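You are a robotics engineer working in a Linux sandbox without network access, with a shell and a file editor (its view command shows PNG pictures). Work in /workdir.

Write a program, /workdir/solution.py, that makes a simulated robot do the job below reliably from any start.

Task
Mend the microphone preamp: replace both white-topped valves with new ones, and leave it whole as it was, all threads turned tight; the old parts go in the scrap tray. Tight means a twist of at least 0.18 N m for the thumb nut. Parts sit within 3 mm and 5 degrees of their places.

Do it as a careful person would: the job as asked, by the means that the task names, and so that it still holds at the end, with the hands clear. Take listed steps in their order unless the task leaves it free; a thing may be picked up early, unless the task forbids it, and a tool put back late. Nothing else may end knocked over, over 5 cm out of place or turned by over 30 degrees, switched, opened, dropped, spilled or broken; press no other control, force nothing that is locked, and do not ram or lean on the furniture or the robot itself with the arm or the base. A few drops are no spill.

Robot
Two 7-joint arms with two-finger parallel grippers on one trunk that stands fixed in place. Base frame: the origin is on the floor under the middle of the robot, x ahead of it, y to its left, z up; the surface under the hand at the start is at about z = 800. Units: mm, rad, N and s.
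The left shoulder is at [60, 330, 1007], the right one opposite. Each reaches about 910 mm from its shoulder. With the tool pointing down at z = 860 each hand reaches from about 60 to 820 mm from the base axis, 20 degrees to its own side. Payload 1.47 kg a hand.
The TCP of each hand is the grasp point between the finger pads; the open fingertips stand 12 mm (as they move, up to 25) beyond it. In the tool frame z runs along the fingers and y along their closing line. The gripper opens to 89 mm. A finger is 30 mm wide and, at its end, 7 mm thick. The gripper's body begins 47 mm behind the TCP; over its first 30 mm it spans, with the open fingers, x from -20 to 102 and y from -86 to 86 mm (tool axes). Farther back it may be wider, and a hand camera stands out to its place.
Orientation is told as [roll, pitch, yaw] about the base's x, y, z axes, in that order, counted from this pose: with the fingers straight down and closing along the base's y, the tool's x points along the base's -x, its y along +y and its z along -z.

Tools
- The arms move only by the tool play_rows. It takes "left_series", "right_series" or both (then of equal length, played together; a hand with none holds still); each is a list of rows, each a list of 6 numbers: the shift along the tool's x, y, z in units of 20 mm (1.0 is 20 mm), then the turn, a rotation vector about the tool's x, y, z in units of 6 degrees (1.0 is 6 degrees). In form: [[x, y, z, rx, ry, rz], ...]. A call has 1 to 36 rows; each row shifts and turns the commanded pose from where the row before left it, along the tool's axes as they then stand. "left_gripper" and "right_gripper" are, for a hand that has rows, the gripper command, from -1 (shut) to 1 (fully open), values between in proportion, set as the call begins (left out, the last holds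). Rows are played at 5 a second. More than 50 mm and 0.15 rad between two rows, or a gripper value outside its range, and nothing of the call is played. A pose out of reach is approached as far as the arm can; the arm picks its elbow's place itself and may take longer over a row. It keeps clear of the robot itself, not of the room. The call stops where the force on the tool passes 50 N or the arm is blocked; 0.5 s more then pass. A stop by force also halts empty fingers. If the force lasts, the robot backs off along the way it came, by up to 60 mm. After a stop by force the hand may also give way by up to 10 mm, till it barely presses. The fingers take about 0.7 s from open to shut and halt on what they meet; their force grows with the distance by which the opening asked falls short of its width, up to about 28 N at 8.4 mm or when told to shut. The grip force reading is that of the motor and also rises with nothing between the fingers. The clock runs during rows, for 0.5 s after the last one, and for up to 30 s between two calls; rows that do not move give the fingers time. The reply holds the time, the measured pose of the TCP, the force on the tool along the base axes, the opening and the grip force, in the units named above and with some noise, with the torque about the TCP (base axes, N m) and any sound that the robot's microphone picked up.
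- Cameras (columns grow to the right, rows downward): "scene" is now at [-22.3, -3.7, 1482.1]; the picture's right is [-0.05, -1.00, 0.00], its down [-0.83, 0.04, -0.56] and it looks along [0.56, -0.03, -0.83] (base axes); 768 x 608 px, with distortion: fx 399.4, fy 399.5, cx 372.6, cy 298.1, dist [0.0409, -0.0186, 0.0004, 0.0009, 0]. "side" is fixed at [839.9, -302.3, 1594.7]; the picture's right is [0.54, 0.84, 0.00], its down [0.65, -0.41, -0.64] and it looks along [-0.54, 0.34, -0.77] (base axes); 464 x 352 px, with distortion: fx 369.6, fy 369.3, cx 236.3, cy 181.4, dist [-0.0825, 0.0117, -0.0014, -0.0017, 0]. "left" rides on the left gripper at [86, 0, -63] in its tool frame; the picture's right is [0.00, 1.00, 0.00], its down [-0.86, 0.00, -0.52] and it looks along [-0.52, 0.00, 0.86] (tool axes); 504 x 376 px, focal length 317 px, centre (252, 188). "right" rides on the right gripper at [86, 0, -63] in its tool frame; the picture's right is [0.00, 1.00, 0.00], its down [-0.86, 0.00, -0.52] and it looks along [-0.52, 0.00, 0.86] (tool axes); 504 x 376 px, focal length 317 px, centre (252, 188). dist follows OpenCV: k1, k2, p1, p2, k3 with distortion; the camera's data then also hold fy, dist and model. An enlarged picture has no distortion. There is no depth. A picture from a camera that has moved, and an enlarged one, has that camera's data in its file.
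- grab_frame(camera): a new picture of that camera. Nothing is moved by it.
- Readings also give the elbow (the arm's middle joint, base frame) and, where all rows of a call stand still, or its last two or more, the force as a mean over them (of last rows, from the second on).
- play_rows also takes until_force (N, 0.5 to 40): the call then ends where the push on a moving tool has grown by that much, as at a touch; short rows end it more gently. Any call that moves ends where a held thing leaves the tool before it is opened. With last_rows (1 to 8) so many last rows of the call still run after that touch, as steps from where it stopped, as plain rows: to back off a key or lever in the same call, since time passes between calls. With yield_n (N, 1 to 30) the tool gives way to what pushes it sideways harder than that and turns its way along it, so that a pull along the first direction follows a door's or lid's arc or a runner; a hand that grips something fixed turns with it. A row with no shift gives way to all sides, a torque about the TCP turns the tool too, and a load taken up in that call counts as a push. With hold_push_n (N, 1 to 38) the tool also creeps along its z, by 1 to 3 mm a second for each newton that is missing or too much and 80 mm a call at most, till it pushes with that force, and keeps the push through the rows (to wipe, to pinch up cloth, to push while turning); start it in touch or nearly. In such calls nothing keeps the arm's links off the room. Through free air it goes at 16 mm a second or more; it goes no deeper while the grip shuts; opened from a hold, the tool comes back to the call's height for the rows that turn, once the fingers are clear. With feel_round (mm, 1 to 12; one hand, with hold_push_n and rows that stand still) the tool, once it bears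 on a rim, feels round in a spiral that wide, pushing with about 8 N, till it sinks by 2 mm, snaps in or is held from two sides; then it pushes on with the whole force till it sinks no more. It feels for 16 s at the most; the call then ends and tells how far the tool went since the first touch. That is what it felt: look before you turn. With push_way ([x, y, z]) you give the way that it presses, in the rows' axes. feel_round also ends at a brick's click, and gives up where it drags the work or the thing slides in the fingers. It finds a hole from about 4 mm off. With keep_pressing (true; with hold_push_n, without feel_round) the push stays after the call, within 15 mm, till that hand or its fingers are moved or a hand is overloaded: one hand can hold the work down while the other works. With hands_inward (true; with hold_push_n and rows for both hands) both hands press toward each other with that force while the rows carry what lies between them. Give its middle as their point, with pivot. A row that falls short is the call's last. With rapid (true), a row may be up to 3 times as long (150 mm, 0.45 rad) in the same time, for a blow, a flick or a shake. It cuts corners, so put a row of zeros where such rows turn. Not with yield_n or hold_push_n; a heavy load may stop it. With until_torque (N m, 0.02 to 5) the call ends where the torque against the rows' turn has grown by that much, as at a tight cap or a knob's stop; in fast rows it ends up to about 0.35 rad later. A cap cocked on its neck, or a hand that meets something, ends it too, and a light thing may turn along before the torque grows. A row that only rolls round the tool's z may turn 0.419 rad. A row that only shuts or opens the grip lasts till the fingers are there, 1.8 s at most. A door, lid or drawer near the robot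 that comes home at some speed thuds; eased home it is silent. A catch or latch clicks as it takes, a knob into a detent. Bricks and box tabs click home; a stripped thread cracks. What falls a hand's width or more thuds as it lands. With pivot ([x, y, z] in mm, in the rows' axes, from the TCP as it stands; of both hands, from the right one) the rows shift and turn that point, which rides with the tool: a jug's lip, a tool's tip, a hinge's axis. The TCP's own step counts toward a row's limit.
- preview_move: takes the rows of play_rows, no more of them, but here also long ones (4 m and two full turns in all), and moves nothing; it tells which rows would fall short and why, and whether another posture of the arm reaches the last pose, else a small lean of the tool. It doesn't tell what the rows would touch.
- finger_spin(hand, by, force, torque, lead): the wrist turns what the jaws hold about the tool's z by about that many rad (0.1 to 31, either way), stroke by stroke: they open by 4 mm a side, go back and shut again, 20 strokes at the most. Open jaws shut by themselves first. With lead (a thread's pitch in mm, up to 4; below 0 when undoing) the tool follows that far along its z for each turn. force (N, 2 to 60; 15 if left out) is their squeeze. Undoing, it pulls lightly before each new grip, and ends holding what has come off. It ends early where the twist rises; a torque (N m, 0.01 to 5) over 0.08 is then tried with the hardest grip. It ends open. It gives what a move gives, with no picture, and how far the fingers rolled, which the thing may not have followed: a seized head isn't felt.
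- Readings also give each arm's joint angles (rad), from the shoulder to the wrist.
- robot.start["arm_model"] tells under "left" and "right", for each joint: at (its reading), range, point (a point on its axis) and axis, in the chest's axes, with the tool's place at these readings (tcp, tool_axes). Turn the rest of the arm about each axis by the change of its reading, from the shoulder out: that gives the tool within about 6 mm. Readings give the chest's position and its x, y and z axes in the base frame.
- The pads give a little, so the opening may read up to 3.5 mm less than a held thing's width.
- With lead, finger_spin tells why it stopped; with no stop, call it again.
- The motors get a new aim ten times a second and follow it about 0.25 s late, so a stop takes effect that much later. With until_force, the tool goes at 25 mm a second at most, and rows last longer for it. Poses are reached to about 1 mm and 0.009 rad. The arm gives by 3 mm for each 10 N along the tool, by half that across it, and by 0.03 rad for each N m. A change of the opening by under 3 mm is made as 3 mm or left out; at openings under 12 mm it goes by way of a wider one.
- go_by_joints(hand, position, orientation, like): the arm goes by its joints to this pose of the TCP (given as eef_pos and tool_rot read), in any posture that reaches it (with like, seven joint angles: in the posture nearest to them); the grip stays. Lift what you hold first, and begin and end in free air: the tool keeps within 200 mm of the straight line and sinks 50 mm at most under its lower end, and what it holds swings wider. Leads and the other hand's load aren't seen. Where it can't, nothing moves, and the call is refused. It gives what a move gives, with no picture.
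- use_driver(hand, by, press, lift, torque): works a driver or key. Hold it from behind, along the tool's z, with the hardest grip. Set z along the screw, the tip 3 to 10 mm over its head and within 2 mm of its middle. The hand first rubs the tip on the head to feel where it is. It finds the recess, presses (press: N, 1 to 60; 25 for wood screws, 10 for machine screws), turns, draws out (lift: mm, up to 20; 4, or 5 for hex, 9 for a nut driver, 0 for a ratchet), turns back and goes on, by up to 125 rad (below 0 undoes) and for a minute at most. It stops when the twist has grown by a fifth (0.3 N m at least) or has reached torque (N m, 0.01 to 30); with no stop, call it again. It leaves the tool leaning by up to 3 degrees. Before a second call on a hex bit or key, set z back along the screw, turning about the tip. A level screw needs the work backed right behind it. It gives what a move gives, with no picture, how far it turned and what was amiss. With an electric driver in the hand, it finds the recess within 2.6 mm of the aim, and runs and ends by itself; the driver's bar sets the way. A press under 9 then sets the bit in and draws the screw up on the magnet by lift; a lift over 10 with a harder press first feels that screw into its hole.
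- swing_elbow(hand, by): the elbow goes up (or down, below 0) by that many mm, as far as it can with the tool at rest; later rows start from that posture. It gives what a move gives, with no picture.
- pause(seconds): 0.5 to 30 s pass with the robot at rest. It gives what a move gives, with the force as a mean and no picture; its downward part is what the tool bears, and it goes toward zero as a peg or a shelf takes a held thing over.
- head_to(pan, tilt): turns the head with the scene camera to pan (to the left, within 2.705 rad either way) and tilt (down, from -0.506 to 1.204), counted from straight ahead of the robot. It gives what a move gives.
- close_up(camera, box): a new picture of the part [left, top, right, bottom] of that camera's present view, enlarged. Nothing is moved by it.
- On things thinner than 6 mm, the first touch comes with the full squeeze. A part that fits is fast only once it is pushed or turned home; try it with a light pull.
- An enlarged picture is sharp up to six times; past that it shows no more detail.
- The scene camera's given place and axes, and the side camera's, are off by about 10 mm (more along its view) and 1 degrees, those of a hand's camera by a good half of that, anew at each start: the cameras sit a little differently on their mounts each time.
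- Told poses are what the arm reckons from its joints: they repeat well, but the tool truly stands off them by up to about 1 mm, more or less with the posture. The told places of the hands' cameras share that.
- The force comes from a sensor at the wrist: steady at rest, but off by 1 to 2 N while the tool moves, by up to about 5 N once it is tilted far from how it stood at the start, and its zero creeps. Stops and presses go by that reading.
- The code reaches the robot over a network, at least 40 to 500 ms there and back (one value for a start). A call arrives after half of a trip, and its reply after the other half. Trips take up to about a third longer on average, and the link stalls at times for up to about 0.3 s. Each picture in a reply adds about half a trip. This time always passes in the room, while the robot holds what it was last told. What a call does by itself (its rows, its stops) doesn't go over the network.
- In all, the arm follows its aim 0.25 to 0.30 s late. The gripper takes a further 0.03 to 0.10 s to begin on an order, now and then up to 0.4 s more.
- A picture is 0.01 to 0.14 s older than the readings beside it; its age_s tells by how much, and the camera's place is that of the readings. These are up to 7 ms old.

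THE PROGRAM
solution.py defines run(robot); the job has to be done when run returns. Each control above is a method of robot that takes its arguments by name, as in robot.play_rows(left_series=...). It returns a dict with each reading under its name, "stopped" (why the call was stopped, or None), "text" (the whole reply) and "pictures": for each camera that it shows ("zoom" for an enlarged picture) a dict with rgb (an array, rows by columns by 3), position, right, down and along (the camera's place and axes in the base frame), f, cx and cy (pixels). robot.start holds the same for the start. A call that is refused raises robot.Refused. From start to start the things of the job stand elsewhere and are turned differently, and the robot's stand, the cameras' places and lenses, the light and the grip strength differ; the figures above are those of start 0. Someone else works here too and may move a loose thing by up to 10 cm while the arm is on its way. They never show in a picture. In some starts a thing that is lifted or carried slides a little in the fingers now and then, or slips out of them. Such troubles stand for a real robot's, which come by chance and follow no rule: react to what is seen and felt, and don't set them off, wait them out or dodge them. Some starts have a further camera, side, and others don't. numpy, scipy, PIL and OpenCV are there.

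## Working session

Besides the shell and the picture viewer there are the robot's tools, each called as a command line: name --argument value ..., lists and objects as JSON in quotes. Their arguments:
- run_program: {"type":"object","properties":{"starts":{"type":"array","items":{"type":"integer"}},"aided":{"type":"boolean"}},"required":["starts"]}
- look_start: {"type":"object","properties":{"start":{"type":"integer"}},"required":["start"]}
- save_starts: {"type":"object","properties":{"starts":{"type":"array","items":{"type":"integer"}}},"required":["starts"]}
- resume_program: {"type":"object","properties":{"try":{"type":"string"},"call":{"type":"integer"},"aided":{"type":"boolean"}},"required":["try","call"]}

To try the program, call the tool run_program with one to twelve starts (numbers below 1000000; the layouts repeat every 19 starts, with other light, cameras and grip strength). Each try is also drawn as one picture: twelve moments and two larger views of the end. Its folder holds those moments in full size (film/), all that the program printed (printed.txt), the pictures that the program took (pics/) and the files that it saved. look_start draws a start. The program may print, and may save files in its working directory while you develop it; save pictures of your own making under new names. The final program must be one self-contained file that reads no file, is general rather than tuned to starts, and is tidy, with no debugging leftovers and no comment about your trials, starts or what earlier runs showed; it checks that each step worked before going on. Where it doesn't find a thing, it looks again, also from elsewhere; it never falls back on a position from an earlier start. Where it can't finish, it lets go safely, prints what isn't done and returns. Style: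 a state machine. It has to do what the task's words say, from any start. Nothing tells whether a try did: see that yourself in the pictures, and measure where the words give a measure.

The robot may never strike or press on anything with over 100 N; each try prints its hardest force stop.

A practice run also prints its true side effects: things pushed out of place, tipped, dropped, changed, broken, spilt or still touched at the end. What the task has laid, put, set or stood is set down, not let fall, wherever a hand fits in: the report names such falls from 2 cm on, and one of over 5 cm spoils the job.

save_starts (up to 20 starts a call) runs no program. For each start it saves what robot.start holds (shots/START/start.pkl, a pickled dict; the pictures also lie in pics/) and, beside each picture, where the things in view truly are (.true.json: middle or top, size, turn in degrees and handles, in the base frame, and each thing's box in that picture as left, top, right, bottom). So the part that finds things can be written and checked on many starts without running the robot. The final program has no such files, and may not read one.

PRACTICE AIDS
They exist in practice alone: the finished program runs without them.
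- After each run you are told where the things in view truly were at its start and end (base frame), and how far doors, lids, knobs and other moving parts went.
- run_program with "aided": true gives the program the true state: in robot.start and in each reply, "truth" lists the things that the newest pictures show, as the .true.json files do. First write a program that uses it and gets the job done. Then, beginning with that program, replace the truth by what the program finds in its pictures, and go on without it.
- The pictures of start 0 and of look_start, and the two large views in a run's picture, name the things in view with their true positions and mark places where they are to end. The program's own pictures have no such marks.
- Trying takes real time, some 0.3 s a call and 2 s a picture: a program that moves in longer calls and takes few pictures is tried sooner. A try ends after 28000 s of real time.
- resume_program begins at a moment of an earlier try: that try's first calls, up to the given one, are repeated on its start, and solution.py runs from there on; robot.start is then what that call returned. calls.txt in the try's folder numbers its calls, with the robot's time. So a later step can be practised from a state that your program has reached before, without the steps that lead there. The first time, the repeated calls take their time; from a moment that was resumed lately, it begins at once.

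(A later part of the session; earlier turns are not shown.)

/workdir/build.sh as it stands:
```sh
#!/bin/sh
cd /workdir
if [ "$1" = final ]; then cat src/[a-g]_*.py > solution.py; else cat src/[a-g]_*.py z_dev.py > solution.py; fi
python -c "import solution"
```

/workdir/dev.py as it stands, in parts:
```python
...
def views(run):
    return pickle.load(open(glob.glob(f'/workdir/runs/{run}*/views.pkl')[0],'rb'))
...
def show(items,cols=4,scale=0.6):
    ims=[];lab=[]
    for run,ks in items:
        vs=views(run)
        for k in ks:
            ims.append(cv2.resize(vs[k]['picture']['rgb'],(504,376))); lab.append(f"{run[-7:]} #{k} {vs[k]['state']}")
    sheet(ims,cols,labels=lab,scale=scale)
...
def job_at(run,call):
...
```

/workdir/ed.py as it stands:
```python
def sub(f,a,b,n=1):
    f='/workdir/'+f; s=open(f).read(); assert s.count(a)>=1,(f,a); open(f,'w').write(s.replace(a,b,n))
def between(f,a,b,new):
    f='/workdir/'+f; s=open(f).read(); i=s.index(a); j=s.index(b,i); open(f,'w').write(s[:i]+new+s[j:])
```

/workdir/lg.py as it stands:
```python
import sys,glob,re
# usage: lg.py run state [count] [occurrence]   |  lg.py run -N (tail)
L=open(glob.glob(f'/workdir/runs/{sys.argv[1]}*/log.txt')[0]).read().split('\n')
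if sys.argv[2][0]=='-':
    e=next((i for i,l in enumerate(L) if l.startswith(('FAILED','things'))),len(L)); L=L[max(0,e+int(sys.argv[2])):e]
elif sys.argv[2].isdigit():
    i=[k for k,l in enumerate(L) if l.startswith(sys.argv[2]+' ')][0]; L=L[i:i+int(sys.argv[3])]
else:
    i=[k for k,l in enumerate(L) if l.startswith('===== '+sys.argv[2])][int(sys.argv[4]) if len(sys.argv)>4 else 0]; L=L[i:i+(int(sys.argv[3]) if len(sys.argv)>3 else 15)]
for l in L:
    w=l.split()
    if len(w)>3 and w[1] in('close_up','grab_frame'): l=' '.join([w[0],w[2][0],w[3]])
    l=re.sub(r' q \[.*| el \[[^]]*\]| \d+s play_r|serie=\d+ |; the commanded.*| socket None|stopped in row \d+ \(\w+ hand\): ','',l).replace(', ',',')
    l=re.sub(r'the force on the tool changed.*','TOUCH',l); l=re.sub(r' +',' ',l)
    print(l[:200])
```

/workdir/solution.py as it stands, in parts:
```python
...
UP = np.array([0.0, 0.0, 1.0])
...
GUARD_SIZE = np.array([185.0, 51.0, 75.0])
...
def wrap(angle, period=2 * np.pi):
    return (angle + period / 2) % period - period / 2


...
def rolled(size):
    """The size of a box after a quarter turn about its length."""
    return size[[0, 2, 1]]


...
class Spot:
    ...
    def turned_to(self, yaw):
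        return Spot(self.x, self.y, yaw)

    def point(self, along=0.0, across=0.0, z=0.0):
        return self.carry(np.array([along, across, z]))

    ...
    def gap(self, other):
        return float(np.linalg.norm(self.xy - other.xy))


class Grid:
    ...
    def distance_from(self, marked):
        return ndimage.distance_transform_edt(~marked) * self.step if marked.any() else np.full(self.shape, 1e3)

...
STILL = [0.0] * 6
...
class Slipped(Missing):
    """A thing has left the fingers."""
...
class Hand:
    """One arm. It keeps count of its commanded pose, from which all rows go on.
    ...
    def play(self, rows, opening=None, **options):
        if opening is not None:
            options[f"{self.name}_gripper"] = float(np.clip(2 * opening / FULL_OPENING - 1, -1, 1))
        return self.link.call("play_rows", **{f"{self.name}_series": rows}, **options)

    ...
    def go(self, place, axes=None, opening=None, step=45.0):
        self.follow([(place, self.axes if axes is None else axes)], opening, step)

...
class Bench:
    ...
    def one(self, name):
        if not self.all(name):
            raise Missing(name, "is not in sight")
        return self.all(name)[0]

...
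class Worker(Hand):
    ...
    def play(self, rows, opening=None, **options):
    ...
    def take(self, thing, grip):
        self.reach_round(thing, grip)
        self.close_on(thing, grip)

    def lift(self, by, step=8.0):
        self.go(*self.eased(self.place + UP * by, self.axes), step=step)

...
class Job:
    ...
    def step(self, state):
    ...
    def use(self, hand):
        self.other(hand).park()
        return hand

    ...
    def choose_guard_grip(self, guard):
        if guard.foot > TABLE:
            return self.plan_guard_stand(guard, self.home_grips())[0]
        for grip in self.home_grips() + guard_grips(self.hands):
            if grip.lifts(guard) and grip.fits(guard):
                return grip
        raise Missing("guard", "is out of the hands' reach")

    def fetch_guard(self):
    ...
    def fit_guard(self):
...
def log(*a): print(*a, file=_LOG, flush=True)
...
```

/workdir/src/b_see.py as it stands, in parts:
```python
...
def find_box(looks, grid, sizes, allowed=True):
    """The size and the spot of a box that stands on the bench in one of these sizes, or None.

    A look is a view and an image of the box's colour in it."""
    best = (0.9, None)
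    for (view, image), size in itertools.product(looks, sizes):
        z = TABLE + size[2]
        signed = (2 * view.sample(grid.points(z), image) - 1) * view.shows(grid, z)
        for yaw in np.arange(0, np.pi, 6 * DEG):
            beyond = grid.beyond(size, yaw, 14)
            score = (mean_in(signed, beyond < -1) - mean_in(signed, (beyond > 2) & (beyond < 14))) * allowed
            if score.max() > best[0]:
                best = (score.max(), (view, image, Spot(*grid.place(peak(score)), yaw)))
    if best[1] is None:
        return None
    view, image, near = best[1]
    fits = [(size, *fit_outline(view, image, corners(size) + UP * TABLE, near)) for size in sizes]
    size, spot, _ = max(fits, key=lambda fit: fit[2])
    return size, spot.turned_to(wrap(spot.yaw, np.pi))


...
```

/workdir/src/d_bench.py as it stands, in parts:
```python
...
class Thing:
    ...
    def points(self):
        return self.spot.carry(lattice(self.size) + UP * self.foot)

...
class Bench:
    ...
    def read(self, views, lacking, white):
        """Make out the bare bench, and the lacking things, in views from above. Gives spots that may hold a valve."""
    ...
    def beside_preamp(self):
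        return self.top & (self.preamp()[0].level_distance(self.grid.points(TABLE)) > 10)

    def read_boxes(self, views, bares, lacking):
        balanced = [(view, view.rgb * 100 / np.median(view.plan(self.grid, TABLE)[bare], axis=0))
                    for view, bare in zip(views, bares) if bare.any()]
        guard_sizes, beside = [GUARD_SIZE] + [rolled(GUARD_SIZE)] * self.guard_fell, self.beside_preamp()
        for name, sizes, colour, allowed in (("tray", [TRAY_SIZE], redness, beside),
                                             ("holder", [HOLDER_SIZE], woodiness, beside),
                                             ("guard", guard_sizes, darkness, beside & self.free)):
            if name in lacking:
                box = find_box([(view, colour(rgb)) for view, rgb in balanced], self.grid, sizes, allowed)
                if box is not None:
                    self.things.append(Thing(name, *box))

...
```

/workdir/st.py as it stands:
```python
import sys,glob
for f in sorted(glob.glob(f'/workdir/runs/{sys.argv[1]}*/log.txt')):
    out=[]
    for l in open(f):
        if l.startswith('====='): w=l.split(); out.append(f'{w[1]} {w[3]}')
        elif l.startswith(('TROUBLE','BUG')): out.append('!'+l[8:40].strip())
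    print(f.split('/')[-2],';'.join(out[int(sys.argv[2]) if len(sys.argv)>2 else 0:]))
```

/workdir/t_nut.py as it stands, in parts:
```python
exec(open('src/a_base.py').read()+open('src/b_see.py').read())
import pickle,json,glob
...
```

```bash
cd /workdir && python st.py 028_start88 | cut -c1-200; cat > ex_drop.py <<'EOF'
def until(job, state, names):
    while state is not None and state.__name__ not in names: state = job.step(state)
    return state
def drop(job, hand):
    Hand.play(hand, [STILL] * 3, hand.grip.width + 12)
    try: hand.play([STILL] * 4, 0.0)
    except Slipped as e: job.trouble = e
def EXPERIMENT(job):
    for H, ahead in DROPS:
        guard = job.bench.one('guard'); grip = job.choose_guard_grip(guard); hand = job.use(grip.hand)
        hand.take(guard, grip); hand.lift(H, 20.0)
        if ahead: hand.go(hand.place + job.bench.stud.point(*ahead) - job.bench.stud.point())
        drop(job, hand); log('DROPPED', H, ahead); n = job.link.robot.n; job.setbacks.clear()
        state = until(job, job.recover, ('pull', 'give_up', 'finish'))
        print('drop', H, ahead, '->', state.__name__, job.link.robot.n - n)
        if state.__name__ != 'pull': return
        job.fetch_guard(); job.fit_guard(); job.refitted.clear()
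EOF
./build.sh; cat ex_drop.py >> solution.py; echo "DROPS = [(25, 0), (50, 0), (70, 0), (98, 0), (98, (40, 10)), (98, (100, 20))]" >> solution.py
```

```text
028_start88 locate 0;calibrate 1;survey 52;fetch_nut 72;stow_nut 84;fetch_guard 92;stow_guard 104;inspect 112;pull 120;scrap 128;check_tray 141;pull 146;scrap 153;check_tray 166;fetch_valve 171;hand_o
```

```bash
cd /workdir && echo "028_start88 92" > resume.txt
```

```text
(no output)
```

resume_program --try "028_start88" --call 92 --aided true

```text
start 88: the program ran to its end; ended at 488 s after 95 calls; force stops 0; side effects: none; picture: runs/031_start88/film.png
truly, at the start (base frame, mm): microphone preamp middle [415.0, -19.0, 869.0], turned 180.0 degrees; valve guard middle [415.0, 6.0, 889.0], turned 180.0 degrees; silver-topped valve middle [592.0, 26.0, 811.0], turned -91.0 degrees; silver-topped valve middle [590.0, 93.0, 811.0], turned 32.0 degrees; thumb nut middle [415.0, 6.0, 934.0], turned 180.0 degrees; scrap tray top [355.0, 120.0, 803.0], turned 180.0 degrees; scrap tray middle [355.0, 120.0, 815.0], turned 180.0 degrees; soldering iron middle [352.0, -252.0, 841.0], turned -90.0 degrees; valve holder middle [500.0, 120.0, 808.0], turned 180.0 degrees; circuit board middle [510.0, -170.0, 850.0], turned 180.0 degrees; soldering iron rest middle [350.0, -250.0, 825.0], turned -90.0 degrees; soldering iron cord middle [297.0, -220.0, 809.0]; circuit board holder middle [510.0, -170.0, 823.0], turned 180.0 degrees; solder wire reel middle [540.0, -268.0, 831.0], turned -90.0 degrees; tip temperature knob middle [352.0, -401.0, 846.0], turned to 0.0 degrees (shut 0.0, open 270.0); soldering station power switch middle [420.0, -399.0, 841.0], turned to -0.0 degrees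 (shut 0.0, open 48.0)
truly, at the end (base frame, mm): microphone preamp middle [415.0, -19.0, 869.0], turned 180.0 degrees; valve guard middle [496.0, -14.0, 907.0], turned 175.0 degrees; silver-topped valve middle [592.0, 26.0, 811.0], turned -91.0 degrees; silver-topped valve middle [442.0, 6.0, 884.0], turned 180.0 degrees; silver-topped valve middle [590.0, 93.0, 811.0], turned 32.0 degrees; silver-topped valve middle [346.0, 6.0, 884.0], turned 180.0 degrees; thumb nut middle [656.0, 148.0, 807.0], turned -31.0 degrees; white-topped valve middle [484.0, 6.0, 884.0], turned 180.0 degrees; white-topped valve middle [388.0, 6.0, 884.0], turned 180.0 degrees; scrap tray top [355.0, 120.0, 803.0], turned 180.0 degrees; scrap tray middle [355.0, 120.0, 815.0], turned 180.0 degrees; soldering iron middle [352.0, -252.0, 841.0], turned -90.0 degrees; valve holder middle [500.0, 120.0, 808.0], turned 180.0 degrees; soldering iron cord middle [297.0, -220.0, 809.0]; soldering iron rest middle [350.0, -250.0, 825.0], turned -90.0 degrees; tip temperature knob middle [352.0, -401.0, 846.0], turned to 0.0 degrees (shut 0.0, open 270.0)
truly, parts that move: tip temperature knob turns from 0 (shut) to 270 (open) degrees: 0 at the start, 0 to 0 on the way, 0 at the end; soldering station power switch turns from 0 (shut) to 48 (open) degrees: -0 at the start, -0 to -0 on the way, -0 at the end; lead tester test button slides from 0 (shut) to 3 (open) mm: -0 at the start, -0 to -0 on the way, -0 at the end
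stow_guard: the guard slipped from the fingers
inspect: the white-topped valves cannot be told from the others
inspect: the white-topped valves cannot be told from the others
inspect: the white-topped valves cannot be told from the others
inspect: the white-topped valves cannot be told from the others
inspect: the white-topped valves cannot be told from the others
inspect: the white-topped valves cannot be told from the others
inspect: the white-topped valves cannot be told from the others
inspect: the white-topped valves cannot be told from the others
inspect: the white-topped valves cannot be told from the others
inspect: the white-topped valves cannot be told from the others
inspect: the white-topped valves cannot be told from the others
drop 25 0 -> give_up 82
```

```bash
cd /workdir && python st.py 031_start88 | cut -c1-500; python lg.py 031_start88 DROPPED 1 >/dev/null 2>&1; grep -A42 "^DROPPED" runs/031_start88/log.txt | sed -E 's/ F \[.*el \[[^]]*\]//; s/ q \[.*//; s/microppre[^ ]* //; s/ silverval.*//; s/play_r //' | cut -c1-130 | grep -v "decide" | tail -32; cat > t.py <<'EOF'
from dev import *
vs=views('031_start88'); ks=[k for k,d in enumerate(vs) if d['state']=='inspect'][:3]+[k for k,d in enumerate(vs) if d['state']=='survey'][1:2]
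show([('031_start88',ks)],cols=4,scale=0.7)
EOF
python t.py
```

```text
031_start88 recover 105;stow_guard 106;!the guard slipped from the finge;recover 107;inspect 109;survey 116;inspect 156;!the white-topped valves cannot b;recover 159;inspect 161;!the white-topped valves cannot b;recover 163;inspect 163;!the white-topped valves cannot b;recover 165;inspect 165;!the white-topped valves cannot b;recover 167;inspect 169;!the white-topped valves cannot b;recover 171;inspect 171;!the white-topped valves cannot b;recover 173;inspect 173;!the white-topped valves cannot 
111 358s r serie=7 gripp=1.0 [238.6, -253.7, 1099.6] w 88.8   
112 359s go_by_ r  [238.8, -253.7, 1099.7] w 88.8   
113 361s l serie=6 gripp=1.0 [321.5, 277.4, 1081.2] w 88.8   
114 363s l serie=6 gripp=1.0 [369.1, 94.5, 1054.5] w 88.8   
115 364s l serie=5 gripp=1.0 [385.1, 33.5, 1045.4] w 88.8   
116 close_up left #0 valvegua[496,-14,907]y175.0t37
===== survey call 116 uuuu
117 367s l serie=6 gripp=1.0 [301.9, 49.6, 1048.7] w 88.8   
118 368s l serie=5 gripp=1.0 [260.6, 57.5, 1051.1] w 88.8   
119 grab_frame left #1 valvegua[496,-14,907]y175.0t37
120 370s l serie=4 gripp=1.0 [347.2, 57.1, 1051.6] w 88.8   
121 372s l serie=4 gripp=1.0 [390.4, 57.2, 1051.4] w 88.8   
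122 grab_frame left #2 valvegua[496,-14,907]y175.0t37
123 374s l serie=4 gripp=1.0 [477.1, 57.3, 1051.7] w 88.8   
124 375s l serie=4 gripp=1.0 [520.2, 57.3, 1051.6] w 88.8   
125 grab_frame left #3 valvegua[496,-14,907]y175.0t37
126 377s l serie=4 gripp=1.0 [606.9, 56.9, 1051.4] w 88.8   
127 379s l serie=4 gripp=1.0 [650.2, 57.1, 1051.8] w 88.8   
128 grab_frame left #4 valvegua[496,-14,907]y175.0t37
129 380s l serie=4 gripp=1.0 [736.5, 56.6, 1052.0] w 88.8   
130 382s l serie=4 gripp=1.0 [780.2, 57.4, 1051.6] w 88.8   
131 grab_frame left #5 valvegua[496,-14,907]y175.0t37
132 396s l serie=6 gripp=1.0 [631.6, 50.3, 1025.3] w 88.8   
133 398s l serie=5 gripp=1.0 [558.5, 46.2, 1012.2] w 88.8   
134 close_up left #6 valvegua[496,-14,907]y175.0t37
135 401s l serie=7 gripp=1.0 [555.3, 108.4, 1012.3] w 88.8   
136 close_up left #7 valvegua[496,-14,907]y175.0t37
137 404s l serie=7 gripp=1.0 [370.9, 7.6, 1037.1] w 88.8   
138 405s l serie=6 gripp=1.0 [260.4, -53.1, 1051.2] w 88.8   
139 grab_frame left #8 valvegua[496,-14,907]y175.0t37
140 407s l serie=4 gripp=1.0 [347.4, -52.6, 1051.1] w 88.8   
141 409s l serie=4 gripp=1.0 [390.1, -53.1, 1051.6] w 88.8   
```

View /workdir/v/m.png

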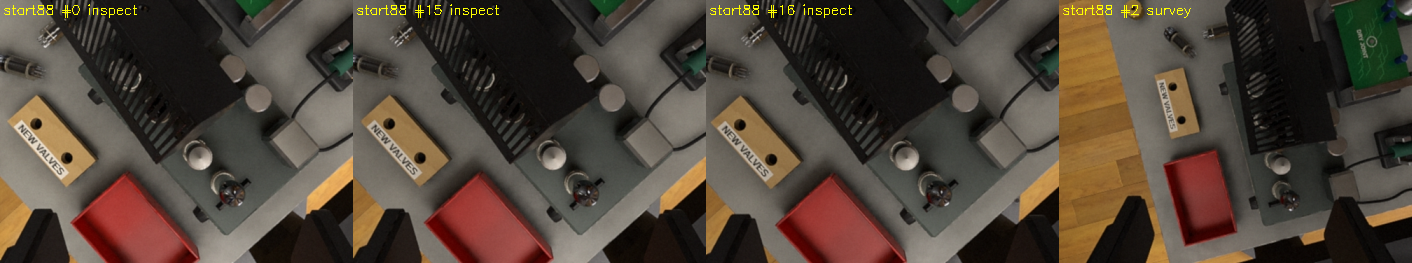

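```bash
cd /workdir && tail -1 runs/031_start88/log.txt; tail -1 runs/028_start91/log.txt; cat > t.py <<'EOF'
from dev import *
for run,c in (('031_start88',156),('028_start91',348)):
    j=job_at(run,c); g=j.bench.one('guard'); print(run,g.size,g.spot,j.bench.grid.read(j.bench.free,g.points()).mean())
for run,c in (('027_start69',357),('027_start69',470),('028_start81',None)):
    if c is None: c=[int(l.split()[3]) for l in open(f'runs/{run}/log.txt') if l.startswith('===== fetch_guard')][-1]
    j=job_at(run,c); g=j.bench.one('guard'); print(run,g.size,g.spot,j.bench.grid.read(j.bench.free,g.points()).mean())
EOF
python t.py
```

```text
things [('nut', array([656. , 146.5]), 120), ('tray', array([356.6, 120.3]), 0), ('holder', array([501.7, 120.8]), 0), ('guard', array([ 564.6, -395.5]), 75), ('valve', array([593.4,  90.4]), 37), ('valve', array([592.7,  26. ]), -91)]
things [('nut', array([584. ,   0.3]), -90), ('tray', array([355.1,  71.8]), 0), ('holder', array([518.4, 102.9]), 2), ('guard', array([ 331.7, -258. ]), 270)]
031_start88 [185.  51.  75.] Spot(x=np.float64(564.6232125691643), y=np.float64(-395.53338922370074), yaw=np.float64(1.3175375214149887)) 0.0
028_start91 [185.  75.  51.] Spot(x=np.float64(332.2668636333786), y=np.float64(-258.56562366011315), yaw=np.float64(-1.5704658840420604)) 1.0
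027_start69 [185.  75.  51.] Spot(x=np.float64(742.3768948090978), y=np.float64(97.94098495314358), yaw=np.float64(0.28390191986217017)) 1.0
027_start69 [185.  51.  75.] Spot(x=np.float64(651.0791517909979), y=np.float64(54.95802984249935), yaw=np.float64(0.41277646894517006)) 1.0
028_start81 [185.  51.  75.] Spot(x=np.float64(726.3121865829909), y=np.float64(41.787141526744755), yaw=np.float64(0.254031308555581)) 1.0
```

```bash
cd /workdir && cat > t2.py <<'EOF'
from ed import *
sub('src/b_see.py','''    return size, spot.turned_to(wrap(spot.yaw, np.pi))''','''    return (size, spot.turned_to(wrap(spot.yaw, np.pi))) if spot.gap(near) < 30 else None''')
sub('src/d_bench.py','''        guard_sizes, beside = [GUARD_SIZE] + [rolled(GUARD_SIZE)] * self.guard_fell, self.beside_preamp()
''','''        guard_sizes, beside = [GUARD_SIZE] + [rolled(GUARD_SIZE)] * self.guard_fell, self.beside_preamp()
        roomy = self.grid.distance_from(~self.free) > 15
''')
sub('src/d_bench.py','beside & self.free)','beside & roomy)')
between('ex_drop.py','def drop','def EXPERIMENT','''def drop(job, hand):
    name, hand.load = hand.load.name, None
    hand.play([STILL] * 6, hand.grip.width + 12); hand.go(hand.place + UP * 30)
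    job.trouble = Slipped(name)
''')
EOF
python t2.py; ./build.sh; cat ex_drop.py >> solution.py; echo "DROPS = [(25, 0), (50, 0), (70, 0), (98, 0), (98, (150, 20)), (98, (100, 20))]" >> solution.py
```

```text
(no output)
```

resume_program --try "028_start88" --call 92 --aided true

```text
start 88: the program ran to its end; ended at 988 s after 363 calls; force stops 0; side effects: none; picture: runs/032_start88/film.png
truly, at the start (base frame, mm): microphone preamp middle [415.0, -19.0, 869.0], turned 180.0 degrees; valve guard middle [415.0, 6.0, 889.0], turned 180.0 degrees; silver-topped valve middle [592.0, 26.0, 811.0], turned -91.0 degrees; silver-topped valve middle [590.0, 93.0, 811.0], turned 32.0 degrees; thumb nut middle [415.0, 6.0, 934.0], turned 180.0 degrees; scrap tray top [355.0, 120.0, 803.0], turned 180.0 degrees; scrap tray middle [355.0, 120.0, 815.0], turned 180.0 degrees; soldering iron middle [352.0, -252.0, 841.0], turned -90.0 degrees; valve holder middle [500.0, 120.0, 808.0], turned 180.0 degrees; circuit board middle [510.0, -170.0, 850.0], turned 180.0 degrees; soldering iron rest middle [350.0, -250.0, 825.0], turned -90.0 degrees; soldering iron cord middle [297.0, -220.0, 809.0]; circuit board holder middle [510.0, -170.0, 823.0], turned 180.0 degrees; solder wire reel middle [540.0, -268.0, 831.0], turned -90.0 degrees; tip temperature knob middle [352.0, -401.0, 846.0], turned to 0.0 degrees (shut 0.0, open 270.0); soldering station power switch middle [420.0, -399.0, 841.0], turned to -0.0 degrees (shut 0.0, open 48.0)
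truly, at the end (base frame, mm): microphone preamp middle [415.0, -19.0, 869.0], turned 180.0 degrees; valve guard middle [796.0, 26.0, 825.0], turned -38.0 degrees; silver-topped valve middle [564.0, 30.0, 811.0], turned 1.0 degrees; silver-topped valve middle [442.0, 6.0, 884.0], turned 180.0 degrees; silver-topped valve middle [590.0, 93.0, 811.0], turned 32.0 degrees; silver-topped valve middle [346.0, 6.0, 884.0], turned 180.0 degrees; thumb nut middle [656.0, 148.0, 807.0], turned -31.0 degrees; white-topped valve middle [485.0, 6.0, 884.0], turned 180.0 degrees; white-topped valve middle [388.0, 6.0, 884.0], turned 180.0 degrees; scrap tray top [355.0, 120.0, 803.0], turned 180.0 degrees; soldering iron middle [352.0, -252.0, 841.0], turned -90.0 degrees; soldering iron cord middle [297.0, -220.0, 809.0]; soldering iron rest middle [350.0, -250.0, 825.0], turned -90.0 degrees; tip temperature knob middle [352.0, -401.0, 846.0], turned to 0.0 degrees (shut 0.0, open 270.0); soldering station power switch middle [420.0, -399.0, 841.0], turned to -0.0 degrees (shut 0.0, open 48.0); soldering station middle [380.0, -480.0, 857.0], turned 180.0 degrees
truly, parts that move: tip temperature knob turns from 0 (shut) to 270 (open) degrees: 0 at the start, 0 to 0 on the way, 0 at the end; soldering station power switch turns from 0 (shut) to 48 (open) degrees: -0 at the start, -0 to -0 on the way, -0 at the end; lead tester test button slides from 0 (shut) to 3 (open) mm: -0 at the start, -0 to -0 on the way, -0 at the end
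drop 25 0 -> pull 38
drop 50 0 -> pull 29
drop 70 0 -> pull 30
drop 98 0 -> pull 28
drop 98 (150, 20) -> pull 28
FAILED in decide AttributeError("'NoneType' object has no attribute 'grip'")
```

```bash
cd /workdir && ls && cat build.sh && wc -l src/*.py && awk 'length>120 {print FILENAME": "FNR}' src/*.py
```

```text
benches.pkl
build.sh
dev.py
ed.py
ex_drop.py
ex_elbow.py
ex_shelf.py
ex_survey.py
held.py
lg.py
lib0.py
lib1.py
lib2.py
log.txt
lying.pkl
maps.py
mkb.py
mont.py
old
ortho.py
picks.py
pics
plan.py
presses.py
resume.txt
runs
shots
solution.py
src
st.py
start0
stress.py
summ.py
t.py
t10.py
t2.py
t3.py
t4.py
t5.py
t6.py
t7.py
t8.py
t9.py
t_nut.py
v
z_dev.py
#!/bin/sh
cd /workdir
if [ "$1" = final ]; then cat src/[a-g]_*.py > solution.py; else cat src/[a-g]_*.py z_dev.py > solution.py; fi
python -c "import solution"
  253 src/a_base.py
  307 src/b_see.py
  296 src/c_hand.py
  175 src/d_bench.py
  478 src/e_work.py
  564 src/f_job.py
 2073 total
```

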